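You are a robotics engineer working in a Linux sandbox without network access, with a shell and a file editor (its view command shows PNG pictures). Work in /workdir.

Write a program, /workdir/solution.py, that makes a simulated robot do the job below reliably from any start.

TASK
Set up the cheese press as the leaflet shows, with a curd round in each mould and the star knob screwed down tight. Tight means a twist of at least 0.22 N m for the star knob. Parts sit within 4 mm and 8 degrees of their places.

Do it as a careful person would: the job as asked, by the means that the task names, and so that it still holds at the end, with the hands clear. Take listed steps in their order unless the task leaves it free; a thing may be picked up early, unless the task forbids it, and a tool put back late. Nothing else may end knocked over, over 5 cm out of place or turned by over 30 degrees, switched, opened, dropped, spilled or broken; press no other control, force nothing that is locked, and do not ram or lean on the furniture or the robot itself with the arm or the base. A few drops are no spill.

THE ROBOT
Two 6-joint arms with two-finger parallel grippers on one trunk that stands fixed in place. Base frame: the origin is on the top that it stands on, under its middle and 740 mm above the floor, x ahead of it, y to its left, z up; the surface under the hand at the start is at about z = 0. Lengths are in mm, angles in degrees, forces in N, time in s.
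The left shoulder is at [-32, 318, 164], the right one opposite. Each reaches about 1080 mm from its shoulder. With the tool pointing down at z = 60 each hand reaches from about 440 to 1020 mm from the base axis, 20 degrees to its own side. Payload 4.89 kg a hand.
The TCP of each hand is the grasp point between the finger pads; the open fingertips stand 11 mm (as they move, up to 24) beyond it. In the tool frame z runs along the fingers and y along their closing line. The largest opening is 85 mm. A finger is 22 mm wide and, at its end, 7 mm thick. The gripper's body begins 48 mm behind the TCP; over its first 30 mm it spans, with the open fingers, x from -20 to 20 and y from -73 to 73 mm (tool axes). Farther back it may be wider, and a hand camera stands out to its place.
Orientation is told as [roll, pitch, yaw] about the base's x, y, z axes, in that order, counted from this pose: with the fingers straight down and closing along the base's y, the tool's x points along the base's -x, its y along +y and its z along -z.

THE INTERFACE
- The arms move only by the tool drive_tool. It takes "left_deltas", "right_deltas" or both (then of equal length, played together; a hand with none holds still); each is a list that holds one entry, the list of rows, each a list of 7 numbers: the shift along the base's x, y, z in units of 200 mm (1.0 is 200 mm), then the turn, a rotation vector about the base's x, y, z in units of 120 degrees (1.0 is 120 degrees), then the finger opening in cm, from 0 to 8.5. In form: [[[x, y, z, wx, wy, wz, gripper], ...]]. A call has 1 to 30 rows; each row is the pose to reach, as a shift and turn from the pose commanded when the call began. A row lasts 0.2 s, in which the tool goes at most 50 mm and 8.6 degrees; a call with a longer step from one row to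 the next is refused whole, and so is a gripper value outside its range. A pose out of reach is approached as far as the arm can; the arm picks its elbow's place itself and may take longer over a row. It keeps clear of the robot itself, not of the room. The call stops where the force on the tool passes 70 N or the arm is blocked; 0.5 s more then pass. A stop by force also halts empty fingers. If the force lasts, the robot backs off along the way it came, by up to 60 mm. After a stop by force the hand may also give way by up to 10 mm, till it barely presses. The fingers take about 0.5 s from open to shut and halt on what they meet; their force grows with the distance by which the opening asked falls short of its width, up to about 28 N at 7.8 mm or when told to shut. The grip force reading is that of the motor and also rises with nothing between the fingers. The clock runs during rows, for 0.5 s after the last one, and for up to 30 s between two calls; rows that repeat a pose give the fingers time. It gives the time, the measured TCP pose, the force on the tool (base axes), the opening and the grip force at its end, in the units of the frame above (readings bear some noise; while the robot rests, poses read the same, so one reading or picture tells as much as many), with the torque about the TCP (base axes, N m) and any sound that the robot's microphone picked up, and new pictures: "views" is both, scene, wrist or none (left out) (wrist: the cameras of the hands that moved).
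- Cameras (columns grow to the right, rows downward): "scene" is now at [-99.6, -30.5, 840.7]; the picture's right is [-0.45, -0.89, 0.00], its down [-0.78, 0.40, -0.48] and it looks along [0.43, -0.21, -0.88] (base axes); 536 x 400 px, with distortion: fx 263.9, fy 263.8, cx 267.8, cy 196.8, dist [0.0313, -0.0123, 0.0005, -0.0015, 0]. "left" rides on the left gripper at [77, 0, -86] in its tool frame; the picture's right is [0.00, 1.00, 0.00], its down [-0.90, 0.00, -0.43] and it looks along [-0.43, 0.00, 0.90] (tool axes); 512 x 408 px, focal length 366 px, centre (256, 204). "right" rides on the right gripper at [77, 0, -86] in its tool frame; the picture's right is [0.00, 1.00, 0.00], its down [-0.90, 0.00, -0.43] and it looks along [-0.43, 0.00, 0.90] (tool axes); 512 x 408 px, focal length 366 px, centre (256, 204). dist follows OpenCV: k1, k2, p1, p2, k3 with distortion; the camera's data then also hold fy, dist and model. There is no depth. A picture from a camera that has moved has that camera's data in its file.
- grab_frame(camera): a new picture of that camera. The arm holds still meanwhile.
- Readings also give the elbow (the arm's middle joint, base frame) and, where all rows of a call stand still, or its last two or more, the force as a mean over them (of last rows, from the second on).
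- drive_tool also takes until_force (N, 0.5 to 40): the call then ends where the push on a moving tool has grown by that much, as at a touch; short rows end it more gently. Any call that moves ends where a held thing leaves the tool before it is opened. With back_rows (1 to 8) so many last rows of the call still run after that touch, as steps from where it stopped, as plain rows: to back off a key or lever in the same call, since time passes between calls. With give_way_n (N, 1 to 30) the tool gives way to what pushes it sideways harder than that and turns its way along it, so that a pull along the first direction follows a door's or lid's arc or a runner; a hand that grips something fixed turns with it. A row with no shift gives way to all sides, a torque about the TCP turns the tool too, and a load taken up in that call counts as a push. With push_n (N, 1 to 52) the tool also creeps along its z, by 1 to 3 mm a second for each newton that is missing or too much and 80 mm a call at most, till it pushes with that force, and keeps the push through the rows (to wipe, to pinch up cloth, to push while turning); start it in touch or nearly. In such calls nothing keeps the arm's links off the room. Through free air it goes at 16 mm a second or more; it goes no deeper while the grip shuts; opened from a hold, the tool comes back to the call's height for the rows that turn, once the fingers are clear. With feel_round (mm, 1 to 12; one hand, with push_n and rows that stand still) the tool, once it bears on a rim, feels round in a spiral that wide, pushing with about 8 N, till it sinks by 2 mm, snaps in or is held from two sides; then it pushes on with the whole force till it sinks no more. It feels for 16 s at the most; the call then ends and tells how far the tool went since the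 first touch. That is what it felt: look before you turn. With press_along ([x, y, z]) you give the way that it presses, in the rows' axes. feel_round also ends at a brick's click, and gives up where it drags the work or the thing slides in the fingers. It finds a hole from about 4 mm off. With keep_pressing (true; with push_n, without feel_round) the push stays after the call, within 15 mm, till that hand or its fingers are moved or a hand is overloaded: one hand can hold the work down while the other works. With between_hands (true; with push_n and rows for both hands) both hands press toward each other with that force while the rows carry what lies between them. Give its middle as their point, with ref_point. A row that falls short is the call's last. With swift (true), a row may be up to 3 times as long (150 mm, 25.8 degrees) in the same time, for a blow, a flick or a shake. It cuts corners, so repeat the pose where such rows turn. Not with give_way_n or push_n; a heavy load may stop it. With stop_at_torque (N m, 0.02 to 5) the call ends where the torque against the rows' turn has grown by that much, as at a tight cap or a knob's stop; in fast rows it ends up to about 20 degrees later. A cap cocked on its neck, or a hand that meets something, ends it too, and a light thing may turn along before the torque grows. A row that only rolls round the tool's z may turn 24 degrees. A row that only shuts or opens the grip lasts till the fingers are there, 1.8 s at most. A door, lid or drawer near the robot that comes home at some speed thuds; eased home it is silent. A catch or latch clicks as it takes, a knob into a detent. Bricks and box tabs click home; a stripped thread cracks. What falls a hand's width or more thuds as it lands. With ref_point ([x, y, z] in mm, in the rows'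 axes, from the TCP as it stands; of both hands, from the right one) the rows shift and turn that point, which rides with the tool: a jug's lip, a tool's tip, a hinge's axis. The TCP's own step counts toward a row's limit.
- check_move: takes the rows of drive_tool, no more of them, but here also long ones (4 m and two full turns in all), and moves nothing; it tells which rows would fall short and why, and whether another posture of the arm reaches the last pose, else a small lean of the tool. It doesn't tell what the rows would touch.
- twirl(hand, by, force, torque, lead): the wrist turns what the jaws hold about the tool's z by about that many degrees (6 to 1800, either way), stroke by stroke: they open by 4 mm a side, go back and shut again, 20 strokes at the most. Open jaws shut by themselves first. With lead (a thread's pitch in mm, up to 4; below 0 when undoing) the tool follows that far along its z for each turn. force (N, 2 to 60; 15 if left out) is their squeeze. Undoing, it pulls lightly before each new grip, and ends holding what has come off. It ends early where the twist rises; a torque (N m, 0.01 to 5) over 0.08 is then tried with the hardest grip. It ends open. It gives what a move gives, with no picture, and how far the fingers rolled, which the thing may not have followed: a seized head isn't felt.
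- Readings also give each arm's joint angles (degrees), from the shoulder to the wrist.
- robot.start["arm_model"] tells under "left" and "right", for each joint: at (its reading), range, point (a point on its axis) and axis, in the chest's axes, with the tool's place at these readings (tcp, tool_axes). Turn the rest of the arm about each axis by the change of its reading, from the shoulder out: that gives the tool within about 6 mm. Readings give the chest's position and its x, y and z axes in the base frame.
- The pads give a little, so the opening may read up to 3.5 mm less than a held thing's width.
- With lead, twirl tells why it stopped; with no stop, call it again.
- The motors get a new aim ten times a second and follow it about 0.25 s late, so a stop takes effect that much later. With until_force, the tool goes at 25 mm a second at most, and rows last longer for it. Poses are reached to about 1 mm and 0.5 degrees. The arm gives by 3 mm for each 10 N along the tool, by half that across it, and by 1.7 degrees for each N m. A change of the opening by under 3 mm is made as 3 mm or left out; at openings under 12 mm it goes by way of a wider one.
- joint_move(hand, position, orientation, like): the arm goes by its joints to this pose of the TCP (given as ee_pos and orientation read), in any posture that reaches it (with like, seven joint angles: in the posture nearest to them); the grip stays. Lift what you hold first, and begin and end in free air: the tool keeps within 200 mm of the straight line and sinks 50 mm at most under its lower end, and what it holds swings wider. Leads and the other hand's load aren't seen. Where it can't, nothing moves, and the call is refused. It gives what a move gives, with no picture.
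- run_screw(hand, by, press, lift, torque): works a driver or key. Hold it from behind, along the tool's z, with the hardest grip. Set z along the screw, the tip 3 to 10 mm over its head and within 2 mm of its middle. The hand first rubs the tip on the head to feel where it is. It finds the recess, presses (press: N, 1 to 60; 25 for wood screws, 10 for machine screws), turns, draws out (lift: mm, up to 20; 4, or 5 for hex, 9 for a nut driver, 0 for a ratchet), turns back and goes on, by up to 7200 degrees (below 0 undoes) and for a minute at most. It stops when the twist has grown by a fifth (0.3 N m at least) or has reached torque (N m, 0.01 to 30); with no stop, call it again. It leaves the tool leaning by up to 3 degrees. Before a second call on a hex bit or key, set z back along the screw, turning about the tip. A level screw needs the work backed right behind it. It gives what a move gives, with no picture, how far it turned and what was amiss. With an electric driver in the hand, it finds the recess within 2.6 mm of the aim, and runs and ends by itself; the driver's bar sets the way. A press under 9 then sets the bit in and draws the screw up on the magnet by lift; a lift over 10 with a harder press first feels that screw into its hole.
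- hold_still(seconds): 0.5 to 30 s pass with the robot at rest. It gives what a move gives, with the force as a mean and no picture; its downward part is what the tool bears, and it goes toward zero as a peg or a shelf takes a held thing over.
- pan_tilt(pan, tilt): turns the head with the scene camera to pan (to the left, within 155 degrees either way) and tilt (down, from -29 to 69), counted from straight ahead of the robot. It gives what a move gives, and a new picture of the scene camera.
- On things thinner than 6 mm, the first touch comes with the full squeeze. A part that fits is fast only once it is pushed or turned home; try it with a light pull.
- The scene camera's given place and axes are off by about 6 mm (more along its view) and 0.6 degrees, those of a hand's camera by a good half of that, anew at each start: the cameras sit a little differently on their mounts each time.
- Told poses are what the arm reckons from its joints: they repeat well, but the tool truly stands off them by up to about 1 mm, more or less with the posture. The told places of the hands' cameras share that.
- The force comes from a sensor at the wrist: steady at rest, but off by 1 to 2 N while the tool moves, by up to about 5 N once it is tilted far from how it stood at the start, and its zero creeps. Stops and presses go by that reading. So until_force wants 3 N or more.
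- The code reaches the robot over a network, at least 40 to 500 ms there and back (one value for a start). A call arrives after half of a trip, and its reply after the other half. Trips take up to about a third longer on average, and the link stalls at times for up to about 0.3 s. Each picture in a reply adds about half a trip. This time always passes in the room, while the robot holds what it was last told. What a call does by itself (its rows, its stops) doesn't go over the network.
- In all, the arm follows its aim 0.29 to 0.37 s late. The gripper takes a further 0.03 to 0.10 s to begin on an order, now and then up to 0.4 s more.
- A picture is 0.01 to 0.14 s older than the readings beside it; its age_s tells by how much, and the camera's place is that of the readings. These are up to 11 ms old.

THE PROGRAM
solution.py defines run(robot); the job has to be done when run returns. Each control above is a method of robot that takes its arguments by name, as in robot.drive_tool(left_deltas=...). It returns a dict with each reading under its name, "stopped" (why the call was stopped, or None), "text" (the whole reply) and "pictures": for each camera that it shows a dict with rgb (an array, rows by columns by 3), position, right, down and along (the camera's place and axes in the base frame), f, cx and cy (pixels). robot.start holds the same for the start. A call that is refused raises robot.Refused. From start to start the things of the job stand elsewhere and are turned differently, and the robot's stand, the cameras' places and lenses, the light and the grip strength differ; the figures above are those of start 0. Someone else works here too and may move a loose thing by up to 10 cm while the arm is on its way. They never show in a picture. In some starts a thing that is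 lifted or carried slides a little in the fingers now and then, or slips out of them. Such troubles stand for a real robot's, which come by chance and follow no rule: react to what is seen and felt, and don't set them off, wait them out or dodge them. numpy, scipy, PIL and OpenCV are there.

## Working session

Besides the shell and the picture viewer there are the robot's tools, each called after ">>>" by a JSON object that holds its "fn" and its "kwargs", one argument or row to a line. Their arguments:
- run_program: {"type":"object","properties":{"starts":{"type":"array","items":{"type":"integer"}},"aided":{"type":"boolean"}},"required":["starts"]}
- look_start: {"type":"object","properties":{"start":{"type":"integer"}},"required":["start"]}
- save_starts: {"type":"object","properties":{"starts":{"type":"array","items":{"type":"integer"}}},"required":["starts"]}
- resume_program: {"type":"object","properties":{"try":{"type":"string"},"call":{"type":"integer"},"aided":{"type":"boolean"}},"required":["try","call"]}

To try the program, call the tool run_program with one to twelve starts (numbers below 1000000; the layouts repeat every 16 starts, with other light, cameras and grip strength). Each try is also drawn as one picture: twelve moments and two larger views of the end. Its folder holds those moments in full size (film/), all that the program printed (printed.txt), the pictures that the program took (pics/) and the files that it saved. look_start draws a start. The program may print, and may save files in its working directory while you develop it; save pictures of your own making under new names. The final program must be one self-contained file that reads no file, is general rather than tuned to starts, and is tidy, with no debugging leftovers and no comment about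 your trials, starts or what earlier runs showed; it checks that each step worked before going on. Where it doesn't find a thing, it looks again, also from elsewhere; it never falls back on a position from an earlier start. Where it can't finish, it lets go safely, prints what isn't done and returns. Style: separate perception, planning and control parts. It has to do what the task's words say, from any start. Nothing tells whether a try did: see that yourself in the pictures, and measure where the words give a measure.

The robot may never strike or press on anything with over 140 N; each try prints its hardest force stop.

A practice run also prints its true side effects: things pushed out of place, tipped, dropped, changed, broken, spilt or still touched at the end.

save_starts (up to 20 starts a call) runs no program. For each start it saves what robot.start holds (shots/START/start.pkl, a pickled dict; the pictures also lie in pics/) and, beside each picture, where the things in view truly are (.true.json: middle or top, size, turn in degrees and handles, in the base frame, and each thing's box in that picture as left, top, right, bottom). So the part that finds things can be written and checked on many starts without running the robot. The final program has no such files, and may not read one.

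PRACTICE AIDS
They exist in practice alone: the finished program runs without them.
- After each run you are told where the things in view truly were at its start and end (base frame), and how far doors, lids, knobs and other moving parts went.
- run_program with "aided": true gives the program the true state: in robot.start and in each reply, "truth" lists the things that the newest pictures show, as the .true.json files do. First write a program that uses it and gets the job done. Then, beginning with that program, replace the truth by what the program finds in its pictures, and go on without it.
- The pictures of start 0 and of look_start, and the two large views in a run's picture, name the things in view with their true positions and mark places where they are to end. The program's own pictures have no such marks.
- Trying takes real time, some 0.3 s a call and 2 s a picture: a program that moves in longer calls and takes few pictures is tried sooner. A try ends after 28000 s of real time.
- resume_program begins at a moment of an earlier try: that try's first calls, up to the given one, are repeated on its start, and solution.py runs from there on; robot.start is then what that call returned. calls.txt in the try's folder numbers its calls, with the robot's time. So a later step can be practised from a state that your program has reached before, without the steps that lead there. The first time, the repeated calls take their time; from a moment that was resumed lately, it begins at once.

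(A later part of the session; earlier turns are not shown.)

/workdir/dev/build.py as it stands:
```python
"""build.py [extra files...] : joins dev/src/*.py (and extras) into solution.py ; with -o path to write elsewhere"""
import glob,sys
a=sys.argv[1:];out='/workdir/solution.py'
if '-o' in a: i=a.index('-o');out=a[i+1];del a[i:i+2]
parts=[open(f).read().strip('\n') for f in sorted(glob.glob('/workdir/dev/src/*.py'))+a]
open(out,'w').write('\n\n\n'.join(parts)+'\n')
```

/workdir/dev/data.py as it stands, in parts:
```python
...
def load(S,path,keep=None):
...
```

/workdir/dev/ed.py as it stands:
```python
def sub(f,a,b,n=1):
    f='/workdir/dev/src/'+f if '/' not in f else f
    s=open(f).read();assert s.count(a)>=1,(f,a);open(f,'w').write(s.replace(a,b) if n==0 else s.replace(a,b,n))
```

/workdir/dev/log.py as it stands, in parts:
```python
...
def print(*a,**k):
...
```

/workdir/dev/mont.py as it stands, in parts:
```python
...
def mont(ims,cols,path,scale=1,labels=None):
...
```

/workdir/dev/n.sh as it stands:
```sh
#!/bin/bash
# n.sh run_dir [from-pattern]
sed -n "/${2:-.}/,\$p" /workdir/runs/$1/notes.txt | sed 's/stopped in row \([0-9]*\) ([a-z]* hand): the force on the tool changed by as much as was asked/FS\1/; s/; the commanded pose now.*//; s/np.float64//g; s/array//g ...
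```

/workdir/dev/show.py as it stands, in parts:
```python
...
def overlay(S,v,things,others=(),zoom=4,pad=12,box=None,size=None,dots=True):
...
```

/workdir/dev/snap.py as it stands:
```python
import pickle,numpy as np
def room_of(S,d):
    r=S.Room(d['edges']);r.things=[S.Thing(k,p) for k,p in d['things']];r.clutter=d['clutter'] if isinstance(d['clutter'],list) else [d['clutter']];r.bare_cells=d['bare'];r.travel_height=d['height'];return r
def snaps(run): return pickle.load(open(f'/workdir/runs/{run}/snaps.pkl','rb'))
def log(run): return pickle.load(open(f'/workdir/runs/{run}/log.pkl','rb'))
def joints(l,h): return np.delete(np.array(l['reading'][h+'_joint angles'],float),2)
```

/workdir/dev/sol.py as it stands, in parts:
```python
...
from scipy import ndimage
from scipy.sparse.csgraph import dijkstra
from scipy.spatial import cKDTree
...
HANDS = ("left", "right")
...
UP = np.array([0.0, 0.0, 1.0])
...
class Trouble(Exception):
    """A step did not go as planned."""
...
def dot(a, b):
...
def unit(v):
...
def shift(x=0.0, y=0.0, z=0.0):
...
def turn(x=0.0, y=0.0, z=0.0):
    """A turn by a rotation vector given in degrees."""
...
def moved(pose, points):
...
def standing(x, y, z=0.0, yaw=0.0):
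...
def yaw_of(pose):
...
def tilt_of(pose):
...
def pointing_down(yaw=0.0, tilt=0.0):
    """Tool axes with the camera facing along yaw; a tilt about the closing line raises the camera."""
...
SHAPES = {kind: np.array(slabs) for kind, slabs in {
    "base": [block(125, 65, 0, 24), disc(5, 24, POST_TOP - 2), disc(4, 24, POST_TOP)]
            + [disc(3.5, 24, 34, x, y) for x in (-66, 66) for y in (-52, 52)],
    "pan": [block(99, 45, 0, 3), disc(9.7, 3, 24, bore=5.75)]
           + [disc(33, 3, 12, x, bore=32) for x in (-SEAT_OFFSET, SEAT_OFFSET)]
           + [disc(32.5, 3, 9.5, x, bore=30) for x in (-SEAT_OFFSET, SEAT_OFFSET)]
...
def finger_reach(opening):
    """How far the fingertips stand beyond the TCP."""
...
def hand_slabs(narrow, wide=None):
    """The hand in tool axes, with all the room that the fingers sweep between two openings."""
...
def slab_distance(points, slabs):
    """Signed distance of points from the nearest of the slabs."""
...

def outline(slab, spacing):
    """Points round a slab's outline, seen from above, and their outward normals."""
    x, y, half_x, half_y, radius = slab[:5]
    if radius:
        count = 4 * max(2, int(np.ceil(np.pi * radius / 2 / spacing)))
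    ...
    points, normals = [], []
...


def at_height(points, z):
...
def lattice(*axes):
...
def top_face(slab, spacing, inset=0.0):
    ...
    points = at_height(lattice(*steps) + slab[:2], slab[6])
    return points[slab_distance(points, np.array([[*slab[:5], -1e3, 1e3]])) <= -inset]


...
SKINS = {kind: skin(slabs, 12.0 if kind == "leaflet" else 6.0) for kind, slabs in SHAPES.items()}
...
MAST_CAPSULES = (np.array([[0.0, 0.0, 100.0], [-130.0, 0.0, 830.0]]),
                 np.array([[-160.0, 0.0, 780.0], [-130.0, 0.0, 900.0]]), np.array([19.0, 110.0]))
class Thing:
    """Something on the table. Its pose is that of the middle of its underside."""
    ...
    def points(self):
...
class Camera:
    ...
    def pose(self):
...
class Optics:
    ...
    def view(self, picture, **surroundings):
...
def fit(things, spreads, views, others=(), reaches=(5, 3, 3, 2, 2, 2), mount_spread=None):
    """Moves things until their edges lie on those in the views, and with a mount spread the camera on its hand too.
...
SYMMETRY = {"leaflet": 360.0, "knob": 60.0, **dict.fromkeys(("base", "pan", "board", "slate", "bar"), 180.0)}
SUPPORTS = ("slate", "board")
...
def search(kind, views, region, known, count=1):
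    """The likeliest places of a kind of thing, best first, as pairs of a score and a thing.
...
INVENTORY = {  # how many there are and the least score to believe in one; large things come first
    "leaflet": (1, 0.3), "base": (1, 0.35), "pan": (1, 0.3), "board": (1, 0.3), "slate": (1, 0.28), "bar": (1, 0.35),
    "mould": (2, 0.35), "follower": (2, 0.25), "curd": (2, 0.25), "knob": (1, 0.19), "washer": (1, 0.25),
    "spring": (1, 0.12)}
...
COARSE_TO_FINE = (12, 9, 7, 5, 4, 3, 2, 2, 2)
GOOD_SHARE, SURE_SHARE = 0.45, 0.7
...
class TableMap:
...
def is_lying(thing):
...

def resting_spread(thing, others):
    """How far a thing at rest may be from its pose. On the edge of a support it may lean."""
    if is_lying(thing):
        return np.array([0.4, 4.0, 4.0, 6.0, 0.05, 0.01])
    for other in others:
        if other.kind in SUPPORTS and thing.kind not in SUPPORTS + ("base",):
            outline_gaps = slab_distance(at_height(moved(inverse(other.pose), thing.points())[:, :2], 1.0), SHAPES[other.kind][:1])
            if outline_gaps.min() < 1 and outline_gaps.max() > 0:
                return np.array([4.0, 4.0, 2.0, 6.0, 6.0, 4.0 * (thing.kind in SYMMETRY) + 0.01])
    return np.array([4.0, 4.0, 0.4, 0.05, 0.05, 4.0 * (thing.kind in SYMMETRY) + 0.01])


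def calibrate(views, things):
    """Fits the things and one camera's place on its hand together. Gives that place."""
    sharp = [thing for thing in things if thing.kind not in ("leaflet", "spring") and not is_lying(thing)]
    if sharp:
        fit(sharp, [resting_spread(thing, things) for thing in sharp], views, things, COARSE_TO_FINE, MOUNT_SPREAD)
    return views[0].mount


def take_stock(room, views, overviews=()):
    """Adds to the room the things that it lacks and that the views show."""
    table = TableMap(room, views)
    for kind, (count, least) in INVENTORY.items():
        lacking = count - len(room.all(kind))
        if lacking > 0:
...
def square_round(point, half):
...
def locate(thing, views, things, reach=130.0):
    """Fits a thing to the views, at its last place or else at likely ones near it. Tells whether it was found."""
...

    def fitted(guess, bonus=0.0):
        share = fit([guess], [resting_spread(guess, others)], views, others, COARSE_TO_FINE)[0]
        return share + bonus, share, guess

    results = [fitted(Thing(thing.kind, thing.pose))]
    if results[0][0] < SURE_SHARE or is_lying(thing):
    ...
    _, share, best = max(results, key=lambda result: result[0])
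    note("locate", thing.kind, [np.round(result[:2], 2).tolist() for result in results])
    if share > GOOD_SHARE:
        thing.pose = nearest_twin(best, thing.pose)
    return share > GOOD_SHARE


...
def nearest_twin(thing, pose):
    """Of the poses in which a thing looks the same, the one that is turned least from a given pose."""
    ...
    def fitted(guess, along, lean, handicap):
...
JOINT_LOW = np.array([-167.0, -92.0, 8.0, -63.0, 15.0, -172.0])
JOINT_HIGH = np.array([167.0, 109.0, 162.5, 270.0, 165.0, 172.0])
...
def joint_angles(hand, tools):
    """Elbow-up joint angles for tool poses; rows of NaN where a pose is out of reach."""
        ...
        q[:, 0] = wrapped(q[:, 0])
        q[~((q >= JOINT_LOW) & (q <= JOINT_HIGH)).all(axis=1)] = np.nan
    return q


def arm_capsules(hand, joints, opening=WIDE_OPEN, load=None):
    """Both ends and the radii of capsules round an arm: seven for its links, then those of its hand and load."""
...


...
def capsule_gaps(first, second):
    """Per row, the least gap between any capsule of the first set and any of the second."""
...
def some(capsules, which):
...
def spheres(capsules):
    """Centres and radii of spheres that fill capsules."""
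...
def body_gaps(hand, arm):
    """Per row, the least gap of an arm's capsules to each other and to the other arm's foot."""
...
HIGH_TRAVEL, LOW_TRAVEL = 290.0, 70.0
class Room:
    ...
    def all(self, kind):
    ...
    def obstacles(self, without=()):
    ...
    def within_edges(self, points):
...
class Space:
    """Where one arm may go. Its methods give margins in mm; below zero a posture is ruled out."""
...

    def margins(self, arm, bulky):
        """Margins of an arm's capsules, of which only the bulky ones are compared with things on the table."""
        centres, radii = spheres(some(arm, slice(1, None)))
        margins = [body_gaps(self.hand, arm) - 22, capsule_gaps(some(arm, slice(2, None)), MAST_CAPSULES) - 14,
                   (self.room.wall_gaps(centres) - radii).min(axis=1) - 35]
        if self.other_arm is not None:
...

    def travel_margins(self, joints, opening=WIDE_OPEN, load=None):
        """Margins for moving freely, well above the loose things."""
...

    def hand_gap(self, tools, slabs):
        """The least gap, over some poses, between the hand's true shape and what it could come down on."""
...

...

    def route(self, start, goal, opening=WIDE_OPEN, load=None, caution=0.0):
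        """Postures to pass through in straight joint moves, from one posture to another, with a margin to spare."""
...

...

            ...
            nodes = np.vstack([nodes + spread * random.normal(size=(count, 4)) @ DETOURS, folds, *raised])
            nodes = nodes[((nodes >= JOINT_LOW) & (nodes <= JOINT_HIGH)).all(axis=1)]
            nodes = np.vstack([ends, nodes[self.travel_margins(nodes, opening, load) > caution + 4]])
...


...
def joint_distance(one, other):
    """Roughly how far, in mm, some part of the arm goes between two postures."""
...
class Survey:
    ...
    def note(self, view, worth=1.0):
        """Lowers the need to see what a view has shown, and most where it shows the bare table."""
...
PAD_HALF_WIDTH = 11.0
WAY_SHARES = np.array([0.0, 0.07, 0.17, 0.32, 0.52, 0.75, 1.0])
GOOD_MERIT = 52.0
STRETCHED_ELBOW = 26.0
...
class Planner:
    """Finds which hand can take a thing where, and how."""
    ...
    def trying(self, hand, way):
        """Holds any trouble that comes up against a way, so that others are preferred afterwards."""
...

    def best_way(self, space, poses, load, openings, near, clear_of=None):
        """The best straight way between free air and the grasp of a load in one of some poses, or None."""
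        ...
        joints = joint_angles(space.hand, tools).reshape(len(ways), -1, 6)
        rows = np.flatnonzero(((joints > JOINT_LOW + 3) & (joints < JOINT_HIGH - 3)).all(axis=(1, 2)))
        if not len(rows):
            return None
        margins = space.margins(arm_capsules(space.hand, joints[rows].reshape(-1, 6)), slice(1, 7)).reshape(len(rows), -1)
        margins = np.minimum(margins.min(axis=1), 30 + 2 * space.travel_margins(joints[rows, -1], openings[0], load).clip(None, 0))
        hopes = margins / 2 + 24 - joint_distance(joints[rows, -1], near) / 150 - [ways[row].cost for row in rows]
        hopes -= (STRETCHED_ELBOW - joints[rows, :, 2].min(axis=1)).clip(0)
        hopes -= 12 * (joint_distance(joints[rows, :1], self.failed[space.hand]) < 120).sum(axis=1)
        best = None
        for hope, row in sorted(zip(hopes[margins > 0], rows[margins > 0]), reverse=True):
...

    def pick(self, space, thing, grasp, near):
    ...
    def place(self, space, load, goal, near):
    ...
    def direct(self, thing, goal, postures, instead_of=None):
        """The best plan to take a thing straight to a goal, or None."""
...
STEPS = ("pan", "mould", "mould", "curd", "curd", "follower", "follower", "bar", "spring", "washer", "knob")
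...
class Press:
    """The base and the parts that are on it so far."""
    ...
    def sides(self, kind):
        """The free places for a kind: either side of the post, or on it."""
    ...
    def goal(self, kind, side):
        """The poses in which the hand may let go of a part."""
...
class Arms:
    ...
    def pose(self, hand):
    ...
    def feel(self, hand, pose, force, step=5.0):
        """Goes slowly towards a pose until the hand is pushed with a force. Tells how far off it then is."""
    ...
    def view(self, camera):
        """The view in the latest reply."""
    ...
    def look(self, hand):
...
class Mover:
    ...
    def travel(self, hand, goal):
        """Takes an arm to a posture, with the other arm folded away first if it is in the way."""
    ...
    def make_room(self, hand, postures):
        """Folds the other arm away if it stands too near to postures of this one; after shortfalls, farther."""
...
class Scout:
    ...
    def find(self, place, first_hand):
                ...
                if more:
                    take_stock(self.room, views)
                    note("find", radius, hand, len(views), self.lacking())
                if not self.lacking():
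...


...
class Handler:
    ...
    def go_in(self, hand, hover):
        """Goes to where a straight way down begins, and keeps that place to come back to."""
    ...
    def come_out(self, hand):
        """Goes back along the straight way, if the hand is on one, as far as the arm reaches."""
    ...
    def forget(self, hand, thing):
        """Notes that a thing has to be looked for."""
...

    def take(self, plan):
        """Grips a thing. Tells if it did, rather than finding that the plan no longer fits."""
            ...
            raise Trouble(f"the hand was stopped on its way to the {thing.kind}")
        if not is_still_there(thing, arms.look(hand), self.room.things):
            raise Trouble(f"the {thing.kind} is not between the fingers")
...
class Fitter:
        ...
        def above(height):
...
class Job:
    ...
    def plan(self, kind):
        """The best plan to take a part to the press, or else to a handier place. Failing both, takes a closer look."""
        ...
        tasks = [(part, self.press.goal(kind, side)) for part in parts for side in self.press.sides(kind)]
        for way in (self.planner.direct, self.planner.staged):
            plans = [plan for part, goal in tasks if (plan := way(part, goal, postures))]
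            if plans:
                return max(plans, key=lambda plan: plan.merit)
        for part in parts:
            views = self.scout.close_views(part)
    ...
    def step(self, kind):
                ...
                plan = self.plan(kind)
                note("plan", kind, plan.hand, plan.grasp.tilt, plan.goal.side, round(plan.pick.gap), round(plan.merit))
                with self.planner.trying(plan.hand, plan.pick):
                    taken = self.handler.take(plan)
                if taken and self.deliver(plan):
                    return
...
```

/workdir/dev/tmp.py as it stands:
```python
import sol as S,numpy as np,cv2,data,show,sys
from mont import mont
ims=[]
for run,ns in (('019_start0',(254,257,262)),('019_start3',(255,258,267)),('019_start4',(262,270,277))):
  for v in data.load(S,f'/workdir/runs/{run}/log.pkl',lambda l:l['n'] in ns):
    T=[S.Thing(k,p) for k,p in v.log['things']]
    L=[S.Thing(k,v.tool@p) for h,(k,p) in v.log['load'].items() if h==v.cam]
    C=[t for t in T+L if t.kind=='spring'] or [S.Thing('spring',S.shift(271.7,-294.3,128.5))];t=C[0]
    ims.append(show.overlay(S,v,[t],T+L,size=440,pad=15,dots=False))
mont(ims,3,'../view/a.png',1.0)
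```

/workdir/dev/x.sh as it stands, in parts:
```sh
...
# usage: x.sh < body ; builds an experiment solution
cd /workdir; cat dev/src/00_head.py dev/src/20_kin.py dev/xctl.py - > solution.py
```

```bash
cd /workdir/dev; export OMP_NUM_THREADS=1 OPENBLAS_NUM_THREADS=1; cp /tmp/t.py tmp.py; python3 tmp.py | head -40
```

```text
[[   1.    -0.    -0.2  206.4]
 [  -0.     1.    -0.1 -431.1]
 [   0.2    0.1    1.     5.5]
 [   0.     0.     0.     1. ]] 12.189106780706883 [('slate', array([ 257.5, -441.1,    4.1])), ('curd', array([ 201.7, -432.6,   28. ]))] [array([215.2, 593.7,  79. ])]
0 -135 [ 75.5  62.5  36.5  98.3 102.2 120.5] [-25. -20.] 8 -3
0 -60 [  75.5   62.5   36.5   98.3  102.2 -164.5] [-22. -20.] 8 0
0 30 [ 75.5  62.5  36.5  98.3 102.2 -74.5] [-22. -20.] 12 0
0 45 [ 75.5  62.5  36.5  98.3 102.2 -59.5] [-25. -20.] 8 -3
0 120 [ 75.5  62.5  36.5  98.3 102.2  15.5] [-22. -20.] 8 0
-15 0 [  71.3   64.4   30.6   90.4   88.  -108.4] [-5.  6.] 12 17
-15 15 [ 71.1  60.4  39.4  99.   87.2 -94. ] [-4. 11.] 12 18
-15 29 [ 71.1  57.3  46.4 106.8  87.5 -79.2] [-2. 14.] 12 20
-15 44 [ 71.5  55.1  51.9 113.8  88.7 -64.2] [-5. 16.] 8 17
-15 58 [ 72.2  53.5  56.  119.6  90.9 -49.1] [-19.  15.] 8 3
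15 -151 [ 71.1  57.3  46.4 106.8  87.5 100.8] [-25.  14.] 11 -3
15 -136 [ 71.5  55.1  51.9 113.8  88.7 115.8] [-13.  16.] 11 9
15 -122 [ 72.2  53.5  56.  119.6  90.9 130.9] [-19.  15.] 8 3
```

```bash
cd /workdir/dev; export OMP_NUM_THREADS=1 OPENBLAS_NUM_THREADS=1; python3 - <<'E'
from ed import sub
s=open('src/16_stock.py').read()
a=s.index('def resting_spread');b=s.index('def calibrate')
s=s[:a]+'''def resting_spread(thing, others):
    """How far a thing at rest may be from its pose. Across the edge of another thing it may lean."""
    if is_lying(thing):
        return np.array([0.4, 4.0, 4.0, 6.0, 0.05, 0.01])
    step = 0.0
    for other in others if thing.kind in STEPS else ():
        if other is not thing and other.kind != "leaflet":
            foot = SHAPES[other.kind][:1]
            gaps = slab_distance(at_height(moved(inverse(other.pose), thing.points())[:, :2], foot[0, 5] + 1), foot)
            if gaps.min() < (1 if other.kind in SUPPORTS else -1) and gaps.max() > 0:
                step = max(step, 6.0, min(other.pose[2, 3] + foot[0, 6], 24.0))
    return np.array([4.0, 4.0, max(0.4, step / 3), *[max(0.05, step)] * 2, 4.0 * (thing.kind in SYMMETRY) + 0.01])


def settle(thing, views, others):
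    """Fits a thing at rest to views, without letting it sink into the table. Gives the share of its edges found."""
    spread = resting_spread(thing, others)
    share = fit([thing], [spread], views, others, COARSE_TO_FINE)[0]
    if spread[2] > 1:
        thing.pose = shift(z=max(0.0, -thing.points()[:, 2].min())) @ thing.pose
        share = fit([thing], [np.minimum(spread, (4, 4, 0.6, 2, 2, 4))], views, others, COARSE_TO_FINE[3:])[0]
    return share


'''+s[b:]
open('src/16_stock.py','w').write(s)
sub('16_stock.py','share = fit([guess], [resting_spread(guess, others)], views, others, COARSE_TO_FINE)[0]','share = settle(guess, views, others)')
E
python3 build.py -o sol.py; cat > t16.py <<'E'
"""t16.py run kind n,n,n ... : locate from the logged pose in groups of views"""
import sol as S,numpy as np,data,sys,show
from sol import *
from mont import mont
np.set_printoptions(precision=1,suppress=True,linewidth=200)
S.note=print
run,kind=sys.argv[1:3];ims=[]
for g in sys.argv[3:]:
    ns=list(map(int,g.split(',')));V=data.load(S,f'/workdir/runs/{run}/log.pkl',lambda l:l['n'] in ns)
    T=[Thing(k,p) for k,p in V[0].log['things']];v=V[0]
    t=min([t for t in T if t.kind==kind],key=lambda t:np.linalg.norm(t.middle-v.tool[:3,3]));b=t.middle
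    print(g,locate(t,V,T),b,'->',t.middle,round(tilt_of(t.pose),1),round(yaw_of(t.pose)),'low',round(t.points()[:,2].min(),1))
    ims.append(show.overlay(S,v,[t],T,size=400,pad=25))
mont(ims,4,'../view/a.png',1.0)
E
python3 -c "
import snap
print([(l['n'],l['tag'][:4]) for l in snap.log('021_start27') if 130<=l['n']<=150])"; python3 t16.py 021_start27 pan 117 119 122 127 130 134,136,138;  python3 t16.py 021_start17 curd 133 153 169 171
```

```text
[(130, 'take'), (134, 'view'), (136, 'view'), (139, 'view'), (144, 'take'), (146, 'take'), (149, 'view')]
locate pan [[0.47, 0.47], [0.76, 0.6]]
117 True [ 75. 150.  12.] -> [ 84.  150.3  12.2] 0.0 166 low 0.2
locate pan [[0.62, 0.62]]
119 True [ 84.  150.3  12.2] -> [ 82.3 146.4  12.3] 0.0 163 low 0.3
locate pan [[0.49, 0.49], [0.73, 0.52]]
122 True [ 82.3 146.4  12.3] -> [ 62.4 151.4  12. ] 0.0 161 low 0.0
locate pan [[0.35, 0.35], [0.83, 0.62]]
127 True [ 62.4 151.4  12. ] -> [ 78.8 141.1  12.2] 0.0 161 low 0.1
locate pan [[0.5, 0.5], [0.68, 0.49]]
130 True [ 78.8 141.1  12.2] -> [ 75.3 144.2  11.9] 0.0 161 low -0.1
locate pan [[0.62, 0.62], [0.75, 0.48], [0.51, 0.35]]
134,136,138 True [ 75.3 144.2  11.9] -> [ 79.  140.8  12.2] 0.0 160 low 0.2
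locate curd [[0.78, 0.78]]
133 True [ 296.3 -612.5   25.9] -> [ 296.1 -610.    26.4] 10.8 -1 low -0.2
locate curd [[0.8, 0.8]]
153 True [ 393.8 -620.9   27.1] -> [ 393.2 -619.    25.8] 9.1 0 low -0.3
locate curd [[0.53, 0.53], [0.84, 0.53]]
169 True [ 394. -625.   23.] -> [ 394.9 -625.2   25.6] 10.2 0 low -0.8
locate curd [[0.6, 0.6], [0.83, 0.58]]
171 True [ 396.5 -624.8   21.3] -> [ 393.1 -625.6   24.3] 6.1 0 low -0.8
```

```bash
cd /workdir/dev; export OMP_NUM_THREADS=1 OPENBLAS_NUM_THREADS=1; python3 - <<'E'
from ed import sub
sub('05_shapes.py','''def outline(slab''','''def plan_distance(points, slab):
    """Signed distance of points from a slab's outline, seen from above."""
    return slab_distance(points, np.array([[*slab[:5], -1e4, 1e4]]))


def outline(slab''')
sub('05_shapes.py','slab_distance(points, np.array([[*slab[:5], -1e3, 1e3]])) <= -inset','plan_distance(points, slab) <= -inset')
sub('16_stock.py','''            foot = SHAPES[other.kind][:1]
            gaps = slab_distance(at_height(moved(inverse(other.pose), thing.points())[:, :2], foot[0, 5] + 1), foot)
''','''            foot = SHAPES[other.kind][0]
            gaps = plan_distance(moved(inverse(other.pose), thing.points()), foot)
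''')
sub('16_stock.py','foot[0, 6], 24.0','foot[6], 24.0')
E
python3 build.py -o sol.py; python3 t16.py 021_start27 pan 117 119 122 127 130 134,136,139 144 146
```

```text
locate pan [[0.39, 0.39], [0.84, 0.68]]
117 True [ 75. 150.  12.] -> [ 82.6 148.8  17. ] 2.2 165 low 1.1
locate pan [[0.87, 0.87]]
119 True [ 84.  150.3  12.2] -> [ 78.3 144.   29.6] 10.5 161 low -1.4
locate pan [[0.54, 0.54], [0.79, 0.58]]
122 True [ 82.3 146.4  12.3] -> [ 69.  148.8  21.9] 6.3 160 low -1.7
locate pan [[0.32, 0.32], [0.83, 0.62]]
127 True [ 62.4 151.4  12. ] -> [ 79.2 140.9  16.6] 2.0 161 low 0.8
locate pan [[0.68, 0.68], [0.79, 0.6]]
130 True [ 78.8 141.1  12.2] -> [ 76.8 142.9  14.3] 1.3 161 low 0.4
locate pan [[0.67, 0.67], [0.84, 0.56], [0.51, 0.35]]
134,136,139 True [ 75.3 144.2  11.9] -> [ 78.2 146.8  20. ] 5.0 161 low -1.4
locate pan [[0.59, 0.59]]
144 True [ 79.1 147.5  12.2] -> [ 81.1 141.   21.8] 4.5 161 low 1.9
locate pan [[0.69, 0.69], [0.76, 0.56]]
146 True [ 77.8 142.4  12. ] -> [ 79.8 141.1  20.8] 5.8 161 low -1.6
```

View /workdir/view/a.png

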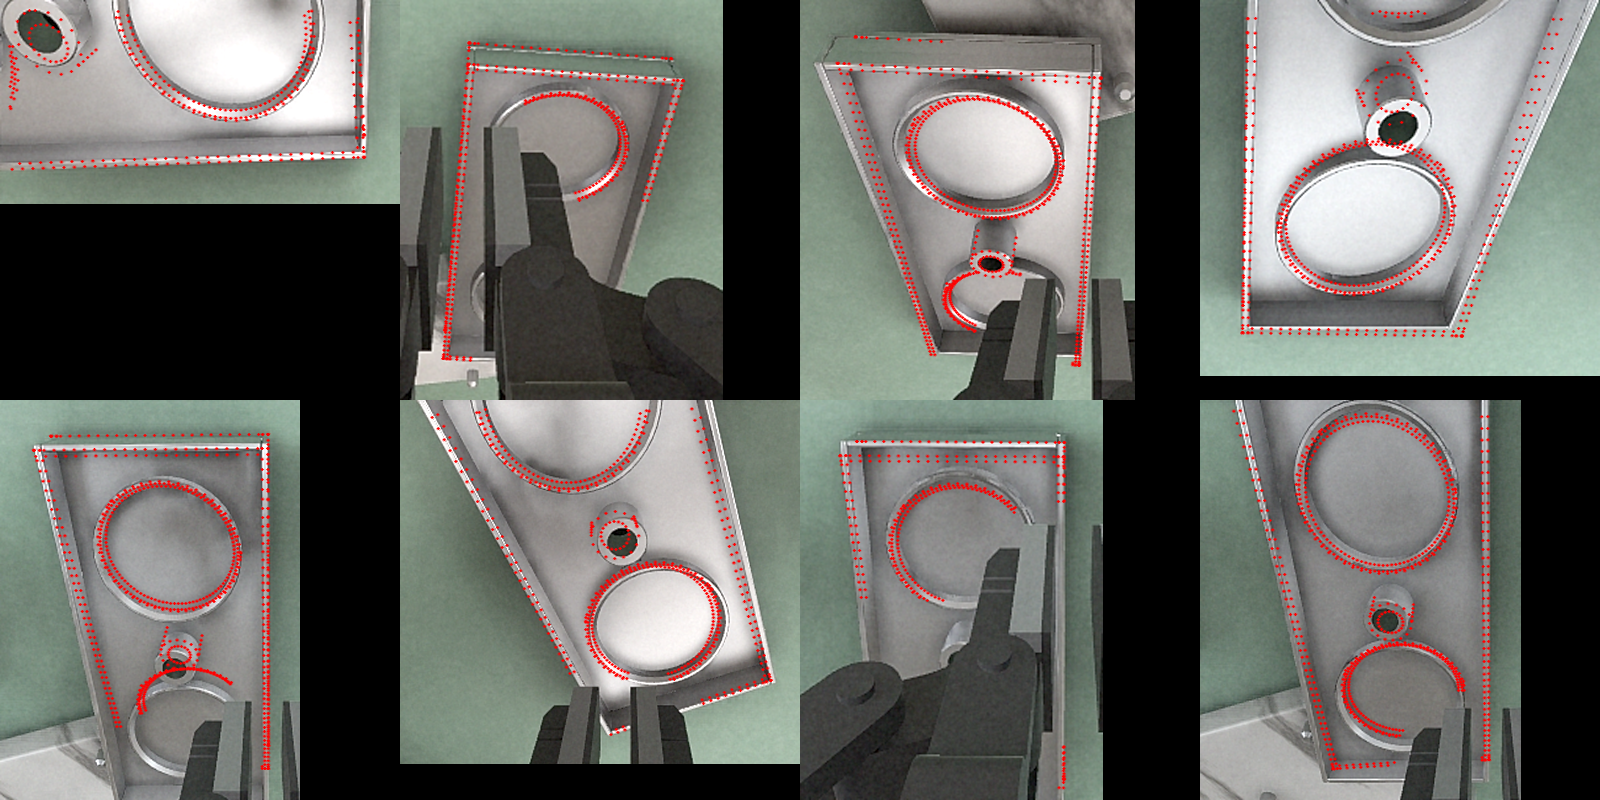

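```bash
cd /workdir/dev; export OMP_NUM_THREADS=1 OPENBLAS_NUM_THREADS=1; python3 - <<'E'
from ed import sub
sub('00_head.py','from scipy.sparse','from scipy.optimize import linprog\nfrom scipy.sparse')
sub('16_stock.py','''def settle(thing, views, others):''','''def propped_up(thing, others, eye):
    """A thing as it would lie on the low things under it or near by, and seem at the same place from an eye."""
    pose, points = standing(*thing.pose[:2, 3], 0.0, yaw_of(thing.pose)), SKINS[thing.kind]
    sole = points[points[:, 2] < 1.5] * (1, 1, 0)
    heights = np.zeros(len(sole))
    for other in others:
        for slab in SHAPES[other.kind] if other.kind != "leaflet" else ():
            top = other.pose[2, 3] + slab[6]
            if top < 60:
                under = plan_distance(moved(inverse(other.pose) @ pose, sole), slab) < 3
                heights[under] = np.maximum(heights[under], top)
    slope_x, slope_y, z = linprog(UP, -(sole + UP), -heights, bounds=(None, None)).x
    propped = Thing(thing.kind, pose @ shift(z=z) @ turn(*np.degrees(np.arctan([slope_y, -slope_x]))))
    sight = (eye - thing.middle) / (eye - thing.middle)[2]
    return Thing(thing.kind, shift(*(thing.middle - propped.middle + sight * (propped.middle - thing.middle)[2])) @ propped.pose)


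def settle(thing, views, others):''')
s=open('src/16_stock.py').read()
a=s.index('    results = [fitted(Thing(thing.kind, thing.pose))]');b=s.index('    note("locate"')
s=s[:a]+'''    def best():
        return max(results, key=lambda result: result[0])

    results, eye = [fitted(Thing(thing.kind, thing.pose))], np.mean([view.pose[:3, 3] for view in views], axis=0)
    if best()[1] < SURE_SHARE or is_lying(thing):
        found = search(thing.kind, views, square_round(thing.middle, reach), others)[:3]
        results += [fitted(guess, score / 2) for score, guess in found if score > INVENTORY[thing.kind][1]]
    for _ in range(2):
        merit, share, guess = best()
        if share < SURE_SHARE + 0.08 and thing.kind in STEPS and not is_lying(guess):
            propped = propped_up(guess, others, eye)
            if np.abs(propped.points() - guess.points()).max() > 2:
                results.append(fitted(propped, merit - share - 0.03))
    _, share, guess = best()
'''+s[b:]
s=s.replace('nearest_twin(best, thing.pose)','nearest_twin(guess, thing.pose)')
open('src/16_stock.py','w').write(s)
E
python3 build.py -o sol.py; python3 t16.py 021_start27 pan 117 119 122 127 130 134,136,139 144 146; python3 t16.py 021_start17 curd 133 153 169 171
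```

```text
locate pan [[0.39, 0.39], [0.84, 0.68], [0.68, 0.55], [0.68, 0.55]]
117 True [ 75. 150.  12.] -> [ 82.6 148.8  17. ] 2.2 165 low 1.1
locate pan [[0.87, 0.87]]
119 True [ 84.  150.3  12.2] -> [ 78.3 144.   29.6] 10.5 161 low -1.4
locate pan [[0.54, 0.54], [0.79, 0.58], [1.08, 0.9]]
122 True [ 82.3 146.4  12.3] -> [ 76.7 145.1  29.4] 9.8 161 low 0.4
locate pan [[0.32, 0.32], [0.83, 0.62], [0.76, 0.58], [0.76, 0.58]]
127 True [ 62.4 151.4  12. ] -> [ 79.2 140.9  16.6] 2.0 161 low 0.8
locate pan [[0.68, 0.68], [0.79, 0.6], [0.8, 0.64], [1.0, 0.86]]
130 True [ 78.8 141.1  12.2] -> [ 74.9 143.3  29.3] 9.9 161 low -0.3
locate pan [[0.67, 0.67], [0.84, 0.56], [0.51, 0.35], [1.09, 0.84]]
134,136,139 True [ 75.3 144.2  11.9] -> [ 76.4 144.9  28. ] 8.9 161 low 0.5
locate pan [[0.59, 0.59], [0.65, 0.68], [0.32, 0.38]]
144 True [ 79.1 147.5  12.2] -> [ 76.2 142.6  30.6] 12.1 161 low -3.5
locate pan [[0.69, 0.69], [0.76, 0.56], [0.98, 0.81]]
146 True [ 77.8 142.4  12. ] -> [ 75.  143.3  28.1] 8.1 161 low 1.3
locate curd [[0.78, 0.78]]
133 True [ 296.3 -612.5   25.9] -> [ 296.1 -610.    26.4] 10.8 -1 low -0.2
locate curd [[0.8, 0.8]]
153 True [ 393.8 -620.9   27.1] -> [ 393.2 -619.    25.8] 9.1 0 low -0.3
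locate curd [[0.53, 0.53], [0.84, 0.53], [0.67, 0.4], [0.67, 0.4]]
169 True [ 394. -625.   23.] -> [ 394.9 -625.2   25.6] 10.2 0 low -0.8
locate curd [[0.6, 0.6], [0.83, 0.58], [0.8, 0.58], [0.8, 0.58]]
171 True [ 396.5 -624.8   21.3] -> [ 393.1 -625.6   24.3] 6.1 0 low -0.8
```

```bash
cd /workdir/dev; export OMP_NUM_THREADS=1 OPENBLAS_NUM_THREADS=1; python3 - <<'E'
from ed import sub
sub('25_room.py','''    def margins(self, arm, bulky):
        """Margins of an arm's capsules, of which only the bulky ones are compared with things on the table."""
        centres, radii = spheres(some(arm, slice(1, None)))
        margins = [body_gaps(self.hand, arm) - 22, capsule_gaps(some(arm, slice(2, None)), MAST_CAPSULES) - 14,
''','''    def margins(self, arm, bulky, own_gap=22.0):
        """Margins of an arm's capsules, of which only the bulky ones are compared with things on the table."""
        centres, radii = spheres(some(arm, slice(1, None)))
        margins = [body_gaps(self.hand, arm) - own_gap, capsule_gaps(some(arm, slice(2, None)), MAST_CAPSULES) - 14,
''')
sub('25_room.py','''    def hand_gap(self''','''    def way_margins(self, joints, opening, load=None):
        """Margins of straight ways, given as rows of postures, that lead from among the things up into free air."""
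        arm = arm_capsules(self.hand, np.nan_to_num(joints).reshape(-1, 6))
        margins = self.margins(arm, slice(1, 7), own_gap=16.0).reshape(len(joints), -1).min(axis=1)
        return np.minimum(margins, 30 + 2 * self.travel_margins(joints[:, -1], opening, load).clip(None, 0))

    def hand_gap(self''')
sub('25_room.py','''    def route(self''','''    def thing_gap(self, thing):
        """The gap between a thing and anything else but what it stands on."""
        near = self.obstacles.data[self.obstacles.query_ball_point(thing.middle, 150.0)]
        near = near[near[:, 2] > thing.points()[:, 2].min() + 2]
        return slab_distance(moved(inverse(thing.pose), near), SHAPES[thing.kind]).min(initial=30.0)

    def route(self''')
sub('30_grasp.py','''        rows = np.flatnonzero(((joints > JOINT_LOW + 3) & (joints < JOINT_HIGH - 3)).all(axis=(1, 2)))
''','''        rows = np.flatnonzero(within_limits(joints).all(axis=1))
''')
sub('30_grasp.py','''        margins = space.margins(arm_capsules(space.hand, joints[rows].reshape(-1, 6)), slice(1, 7)).reshape(len(rows), -1)
        margins = np.minimum(margins.min(axis=1), 30 + 2 * space.travel_margins(joints[rows, -1], openings[0], load).clip(None, 0))
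''','''        margins = space.way_margins(joints[rows], openings[0], load)
''')
sub('30_grasp.py','''        hopes -= 12 * (joint_distance(joints[rows, :1], self.failed[space.hand]) < 120).sum(axis=1)
''','''        hopes -= self.distrust(space.hand, joints[rows, :1])
''')
sub('30_grasp.py','''    def best_way(self''','''    def distrust(self, hand, joints):
        return 12 * (joint_distance(joints, self.failed[hand]) < 120).sum(axis=-1)

    def best_way(self''')
sub('20_kin.py','''def arm_capsules(''','''def within_limits(joints, spare=3.0):
    return ((joints >= JOINT_LOW + spare) & (joints <= JOINT_HIGH - spare)).all(axis=-1)


def arm_capsules(''')
sub('20_kin.py','q[~((q >= JOINT_LOW) & (q <= JOINT_HIGH)).all(axis=1)]','q[~within_limits(q, 0.0)]')
sub('25_room.py','nodes[((nodes >= JOINT_LOW) & (nodes <= JOINT_HIGH)).all(axis=1)]','nodes[within_limits(nodes, 0.0)]')
open('src/30_grasp.py','a').write('''
    def stroke(self, space, thing, heading, length, yaw):
        """The way down behind a thing for shut fingers that then push it some length along a heading, or None."""
        along, points = turn(z=heading)[:3, 0], thing.points()
        start = thing.middle - along * (dot(thing.middle - points, along).max() + RUN_UP + PAD_HALF_WIDTH)
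        end = shift(*start[:2], points[:, 2].min() + 3 + finger_reach(0.0)) @ pointing_down(heading + yaw)
        way = SimpleNamespace(end=end, out=(LOW_TRAVEL + 50 - end[2, 3]) * UP, push=(length + RUN_UP) * along, opening=0.0)
        tools = np.array([shift(*(push + share * way.out)) @ end
                          for push in np.linspace(way.push, 0, 4) for share in WAY_SHARES[::2]])
        joints = joint_angles(space.hand, tools)
        if not within_limits(joints).all() or space.way_margins(joints[None], 0.0)[0] < 0:
            return None
        way.joints, way.gap = joints[-4:], space.hand_gap(tools, hand_slabs(0.0))
        way.merit = min(way.gap, 12.0) - self.distrust(space.hand, way.joints[0])
        return way if way.gap > 1.5 else None

    def pushed(self, thing, goal, postures):
        """A plan to push a thing away from what keeps the fingers from getting round it, or None."""
        spaces = [Space(self.room, hand, [thing]) for hand in HANDS]
        headings = np.arange(0, 360, 90 if SYMMETRY.get(thing.kind) == 180 else 30) + yaw_of(thing.pose)
        for length, heading in lattice([35.0, 60.0, 90.0], headings):
            track = [Thing(thing.kind, shift(*turn(z=heading)[:3, 0] * gone) @ thing.pose) for gone in np.linspace(0, length, 6)]
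            gaps = [spaces[0].thing_gap(passing) for passing in track]
            if min(gaps) < min(gaps[0], 5.0) - 2 or self.room.within_edges(track[-1].points()).min() < 30:
                continue
            plans = [SimpleNamespace(thing=thing, hand=space.hand, pick=way, goal=None, merit=way.merit)
                     for space in spaces for yaw in (0, 90, -90) if (way := self.stroke(space, thing, heading, length, yaw))]
            if plans and self.direct(track[-1], goal, postures, thing):
                return max(plans, key=lambda plan: plan.merit)
        return None
''')
sub('30_grasp.py','GOOD_MERIT = 52.0','GOOD_MERIT, POOR_MERIT = 52.0, 5.0\nRUN_UP = 11.0')
s=open('src/55_handle.py').read()
a=s.index('    def take(self');b=s.index('        if not is_still_there')
s=s[:a]+'''    def reach(self, plan):
        """Brings the fingers down at a thing. Gives their pose on it, or None if the plan no longer fits."""
        arms, hand, thing = self.arms, plan.hand, plan.thing
        arms.opening[hand] = plan.pick.opening
        self.mover.travel(hand, plan.pick.joints[-1])
        grasp, planned = inverse(thing.pose) @ plan.pick.end, thing.points()
        if not locate(thing, [arms.look(hand)], self.room.things):
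            self.forget(hand, thing)
            raise Trouble(f"the {thing.kind} is not where it was seen")
        change = np.linalg.norm(thing.points() - planned, axis=1).max()
        note("hover", thing.kind, round(change, 1), thing.pose[:3, 3], round(tilt_of(thing.pose), 1))
        if change > np.clip(plan.pick.gap - 1.5, 2.0, 6.0):
            return None
        self.go_in(hand, shift(*plan.pick.out) @ thing.pose @ grasp)
        if arms.feel(hand, thing.pose @ grasp, 5.0) > 2.0:
            raise Trouble(f"the hand was stopped on its way to the {thing.kind}")
        return grasp

    def push(self, plan):
        """Pushes a thing gently along the table with the fingers shut."""
        hand, stroke = plan.hand, plan.pick.push
        self.mover.make_room(hand, plan.pick.joints)
        if self.reach(plan) is None:
            return
        left = self.arms.feel(hand, shift(*stroke) @ self.arms.pose(hand), 8.0)
        gone = unit(stroke) * max(0.0, np.linalg.norm(stroke) - left - RUN_UP)
        plan.thing.pose, self.way_back[hand] = shift(*gone) @ plan.thing.pose, self.way_back[hand] + gone
        self.come_out(hand)
        if left > 10:
            raise Trouble(f"the {plan.thing.kind} did not slide")

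    def take(self, plan):
        """Grips a thing. Tells if it did, rather than finding that the plan no longer fits."""
        arms, hand, thing = self.arms, plan.hand, plan.thing
        self.mover.make_room(hand, np.vstack([plan.pick.joints, plan.place.joints]))
        grasp = self.reach(plan)
        if grasp is None:
            return False
'''+s[b:]
open('src/55_handle.py','w').write(s)
sub('60_job.py','''        for way in (self.planner.direct, self.planner.staged):
            plans = [plan for part, goal in tasks if (plan := way(part, goal, postures))]
            if plans:
                return max(plans, key=lambda plan: plan.merit)
''','''        plans = []
        for way in (self.planner.direct, self.planner.staged, self.planner.pushed):
            if all(plan.merit < POOR_MERIT for plan in plans):
                plans += [plan for part, goal in tasks if (plan := way(part, goal, postures))]
        if plans:
            return max(plans, key=lambda plan: plan.merit)
''')
sub('60_job.py','''                note("plan", kind, plan.hand, plan.grasp.tilt, plan.goal.side, round(plan.pick.gap), round(plan.merit))
                with self.planner.trying(plan.hand, plan.pick):
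                    taken = self.handler.take(plan)
''','''                note("plan", kind, plan.hand, *((plan.grasp.tilt, plan.goal.side) if plan.goal else ("push", plan.pick.push)), round(plan.pick.gap), round(plan.merit))
                with self.planner.trying(plan.hand, plan.pick):
                    taken = self.handler.take(plan) if plan.goal else self.handler.push(plan)
''')
sub('50_scout.py','''                    take_stock(self.room, views)
''','''                    count = len(self.room.things)
                    take_stock(self.room, views)
                    for thing in self.room.things[count:]:
                        locate(thing, views, self.room.things, reach=20.0)
''')
E
python3 build.py -o sol.py; cat > t15.py <<'E'
"""t15.py run n kind : plans from the logged state"""
import sol as S,numpy as np,snap,sys,time
from sol import *
np.set_printoptions(precision=1,suppress=True,linewidth=200)
S.note=lambda *a:None
run,n,kind=sys.argv[1],int(sys.argv[2]),sys.argv[3]
sn=snap.snaps(run);d=sn[max(k for k in sn if k<=n)];room=snap.room_of(S,d)
L=[l for l in snap.log(run) if l['n']<=n][-1]
placed={k:room.things[i] for k,i in d['parts'].items()}
room.things=[Thing(k,p) for k,p in L['things']]
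press=Press();press.base=room.all('base')[0];press.parts={k:min(room.all(k[0]),key=lambda t:np.linalg.norm(t.middle-p.middle)) for k,p in placed.items()}
post={h:snap.joints(L,h) for h in HANDS};pl=Planner(room)
for t in [t for t in room.all(kind) if t not in press.parts.values()]:
  if len(sys.argv)>4: t.pose=propped_up(t,[o for o in room.things if o is not t],t.middle+1e4*UP).pose
  print(t.middle,round(tilt_of(t.pose),1))
  for way in (pl.direct,pl.staged,pl.pushed):
    t0=time.time();p=way(t,press.goal(kind,press.sides(kind)[0]),post)
    print(way.__name__,round(time.time()-t0,1),p and (p.hand,round(p.merit),round(p.pick.gap,1),p.grasp.tilt if p.goal else p.pick.push,p.pick.joints[0]))
E
python3 t15.py 021_start9 172 curd; python3 t15.py 021_start7 900 bar;  python3 t15.py 021_start27 900 pan x
```

```text
[ 201.7 -432.6   28. ] 12.2
direct 0.4 ('left', 47, np.float64(11.2), -15, array([ 71.1,  57.3,  46.4, 106.8,  87.5, -79.2]))
staged 0.6 ('left', 13, np.float64(11.2), -15, array([ 71.1,  57.3,  46.4, 106.8,  87.5, -79.2]))
pushed 0.4 None
[ 313.2 -128.8    7.8] 0.1
direct 3.6 None
staged 2.2 None
pushed 0.6 ('left', 12, np.float64(17.9), array([-31.3,  33.7,   0. ]), array([ 51.6,  39.1,  85.9, 125. ,  90. , -85.5]))
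[ 77.3 144.6  26.1] 7.5
direct 0.3 ('right', 56, np.float64(13.8), 0, array([ 79.7,  31.4,  96.6, 122.9,  95.5,  98.3]))
staged 1.3 ('right', 31, np.float64(13.8), 0, array([ 79.7,  31.4,  96.6, 122.9,  95.5,  98.3]))
pushed 0.7 ('right', 12, np.float64(30.0), array([-14.3, -43.7,   0. ]), array([ 74.2,  31.3,  99.8, 131.1,  90. ,  92.3]))
```

```bash
cd /workdir/dev; python3 mkresume.py 021_start7 224; echo ok
```

```text
ok
```

>>> {"fn": "resume_program", "kwargs": {
  "try": "021_start7",
  "call": 236
}}

```text
start 7: the program ran to its end; ended at 912 s after 109 calls; force stops 0; side effects: none; picture: runs/031_start7/film.png
truly, at the start (base frame, mm): drip pan middle [0.0, -229.0, 12.0], turned -89.0 degrees; cheese mould middle [228.0, 116.0, 28.0], turned -71.0 degrees; wooden follower middle [480.0, -168.0, 26.0], turned 90.0 degrees; cheese mould middle [180.0, -7.0, 28.0], turned -169.0 degrees; curd round middle [603.0, -480.0, 23.0], turned 175.0 degrees; wooden follower middle [493.0, -384.0, 26.0], turned -46.0 degrees; press bar middle [317.0, -124.0, 8.0], turned -45.0 degrees; press spring middle [667.0, -261.0, 15.0], turned -22.0 degrees; thrust washer middle [415.0, -94.0, 5.0], turned -81.0 degrees; star knob middle [340.0, -594.0, 11.0], turned 49.0 degrees; leaflet middle [614.0, 39.0, 133.0], turned -47.0 degrees; cheese slate middle [411.0, -420.0, 3.0], turned -45.0 degrees; press base middle [271.0, -224.0, 91.0], turned -45.0 degrees; drying board middle [547.0, -330.0, 14.0], turned -45.0 degrees
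truly, at the end (base frame, mm): drip pan middle [270.0, -224.0, 37.0], turned -45.0 degrees; cheese mould middle [233.0, -188.0, 57.0], turned 10.0 degrees; wooden follower middle [308.0, -260.0, 104.0], turned 89.0 degrees; cheese mould middle [308.0, -260.0, 57.0], turned 149.0 degrees; curd round middle [234.0, -187.0, 55.0], turned -55.0 degrees; wooden follower middle [234.0, -188.0, 104.0], turned -13.0 degrees; press bar middle [271.0, -224.0, 120.0], turned -45.0 degrees; press spring middle [270.0, -222.0, 143.0], turned -33.0 degrees; thrust washer middle [271.0, -223.0, 163.0], turned -135.0 degrees; star knob middle [271.0, -224.0, 178.0], turned 7.0 degrees; press base middle [271.0, -224.0, 91.0], turned -45.0 degrees; cheese slate middle [411.0, -420.0, 3.0], turned -45.0 degrees; drying board middle [547.0, -330.0, 14.0], turned -45.0 degrees
Setback: the washer is not between the fingers.
The press is set up and its knob is tight.
```

```bash
cd /workdir/dev; ./n.sh 031_start7 . 160 | sed '/STEP spring/,$d'; python3 mkresume.py 021_start27 76
```

```text
None STEP bar
None plan bar right 0 0 3 38
226@525 locate bar [[0.93, 0.93]]
226@525 hover bar 8.3 [313.2 -127. 1.1] 0.0
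226@525 plan bar left push [-31.1 33.9 0. ] 19 12
226@525 rest right [0. -5. 40. 35. 90. 74.1] -81
229@542 locate bar [[0.92, 0.92]]
229@542 hover bar 2.0 [313.3 -128.7 0.8] 0.0
233@552 plan bar left 0 0 4 31
235@557 locate bar [[0.92, 0.92]]
235@557 hover bar 3.7 [290.7 -101.3 1. ] 0.0
235@557 plan bar left 0 0 5 36
237@561 locate bar [[0.92, 0.92]]
237@561 hover bar 0.4 [290.4 -101.2 1.1] 0.0
240@567 down 0.86 [-0.1 0.3 -0.1]
241@568 grip {} z 29.8 F [-0.4, 0.4, 0.4] T [-0.05, -0.04, -0.02] w 33.9 28.3 
243@570 held [0.76, 0.65] 2 0.76 [-0.3 -0.5 0. ] [0. -0. -0.3] 33.9
245@573 held [0.77, 0.7] 2 0.77 [0.4 -0.3 -0. ] [-0. -0. 0.] 33.9
245@573 guides [0.89, 0.8, 0.68] [([-0.1, 0.4, 0.3]), ([-0. , -2.2, 0.1]), ([-1. , -1.4, 0.2])]
248@576 held [0.77, 0.69] 2 0.77 [-0.1 0.1 0. ] [0. -0. -0.3] 33.9
250@580 lowered 59.5 -0.2
251@583 lowered 10.0 0.3
252@586 lowered 0.0 1.7
253@587 grip {} z 142.8 F [-0.1, 0.3, -0.2] T [-0.04, -0.04, 0.0] w 44.4 0.0 
255@589 placed 1 0.88 [0.4 -1.1 0.9] [-0.3 -0.3 -0.1] [0.96]
```

>>> {"fn": "resume_program", "kwargs": {
  "try": "021_start27",
  "call": 105
}}

```text
start 27: the program ran to its end; ended at 642 s after 222 calls; force stops 0; side effects: none; picture: runs/032_start27/film.png
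truly, at the start (base frame, mm): drip pan middle [60.0, 251.0, 12.0], turned 169.0 degrees; cheese mould middle [276.0, 191.0, 28.0], turned -52.0 degrees; wooden follower middle [292.0, -432.0, 26.0], turned 59.0 degrees; cheese mould middle [422.0, 233.0, 28.0], turned 58.0 degrees; curd round middle [-31.0, -301.0, 23.0], turned -179.0 degrees; wooden follower middle [229.0, -255.0, 26.0], turned -90.0 degrees; press bar middle [372.0, -62.0, 8.0], turned 68.0 degrees; press spring middle [284.0, -97.0, 15.0], turned 84.0 degrees; thrust washer middle [221.0, -167.0, 5.0], turned 95.0 degrees; star knob middle [7.0, -105.0, 11.0], turned 59.0 degrees; leaflet middle [680.0, -50.0, 133.0], turned -73.0 degrees; drying board middle [304.0, -270.0, 14.0], turned -90.0 degrees; mortar middle [719.0, -595.0, 45.0], turned -20.0 degrees; cheese slate middle [144.0, -237.0, 3.0], turned -90.0 degrees
truly, at the end (base frame, mm): drip pan middle [184.0, -1.0, 37.0], turned 90.0 degrees; cheese mould middle [184.0, 51.0, 57.0], turned 24.0 degrees; curd round middle [305.0, -62.0, 24.0], turned 88.0 degrees; cheese mould middle [183.0, -54.0, 57.0], turned -106.0 degrees; curd round middle [182.0, -53.0, 56.0], turned -149.0 degrees; wooden follower middle [229.0, -255.0, 26.0], turned -90.0 degrees; press bar middle [372.0, -62.0, 8.0], turned 68.0 degrees; press spring middle [284.0, -98.0, 15.0], turned 84.0 degrees; thrust washer middle [221.0, -167.0, 5.0], turned 95.0 degrees; star knob middle [7.0, -105.0, 11.0], turned 59.0 degrees; press base middle [184.0, 0.0, 91.0], turned -90.0 degrees; drying board middle [304.0, -270.0, 14.0], turned -90.0 degrees; cheese slate middle [144.0, -237.0, 3.0], turned -90.0 degrees; leaflet middle [680.0, -50.0, 133.0], turned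 -73.0 degrees
Setback: the mould is not between the fingers.
Setback: the left arm was stopped: stopped in row 23 (left hand): the held thing left the tool; the commanded pose is now the measured one.
Setback: the curd has slipped out of the fingers.
Setback: the curd is not where it was seen.
Setback: the curd is not where it was seen.
Setback: the curd is not where it was seen.
Setback: the curd is not where it was seen.
Setback: the curd is not where it was seen.
Setback: the curd is not where it was seen.
Setback: the curd is not where it was seen.
Setback: the curd is not where it was seen.
Setback: the curd is not where it was seen.
Setback: the curd is not where it was seen.
Setback: the curd is not where it was seen.
Setback: the curd is not where it was seen.
Setback: the curd is not where it was seen.
Stopped: the curd could not be fitted. Not done: curd, follower, follower, bar, spring, washer, knob.
```

```bash
cd /workdir/dev; ./n.sh 032_start27 . 160 | sed '/STEP mould/,$d'; python3 mkresume.py 021_start9 138
```

```text
None STEP pan
None plan pan right 0 0 30 62
78@243 locate pan [[0.1, 0.1], [0.84, 0.58], [1.14, 0.91]]
78@243 hover pan 130.7 [77.3 142.6 18. ] 9.6
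78@243 plan pan right 0 0 12 64
80@246 locate pan [[0.93, 0.93]]
80@246 hover pan 1.3 [76.9 142.6 17.5] 9.9
83@252 down 0.81 [-0.2 -0.3 -0.2]
84@254 grip {} z 52.8 F [-0.3, -0.2, 0.7] T [-0.05, -0.04, -0.01] w 2.8 27.2 
86@256 held [0.82, 0.78] 2 0.82 [-0.4 -0. 0.1] [0.1 -0.1 0.9] 2.8
88@260 held [0.84, 0.75] 2 0.84 [0.6 -0.6 0.1] [0.1 -0.1 -0.3] 2.8
88@260 guides [0.78] [([-1.5, -0.8, -0.4])]
91@264 held [0.85, 0.76] 2 0.85 [-0.3 0.2 0.1] [0.1 -0. -0.2] 2.8
93@268 lowered 147.0 -0.0
94@274 lowered 10.0 0.1
95@277 lowered 0.0 1.6
96@278 grip {} z 56.0 F [0.3, 0.5, -0.2] T [-0.07, 0.05, 0.01] w 8.1 0.0 
98@282 placed 1 0.9 [-1.2 0.1 -0.5] [0.2 0.1 -0.4] [0.99]
```

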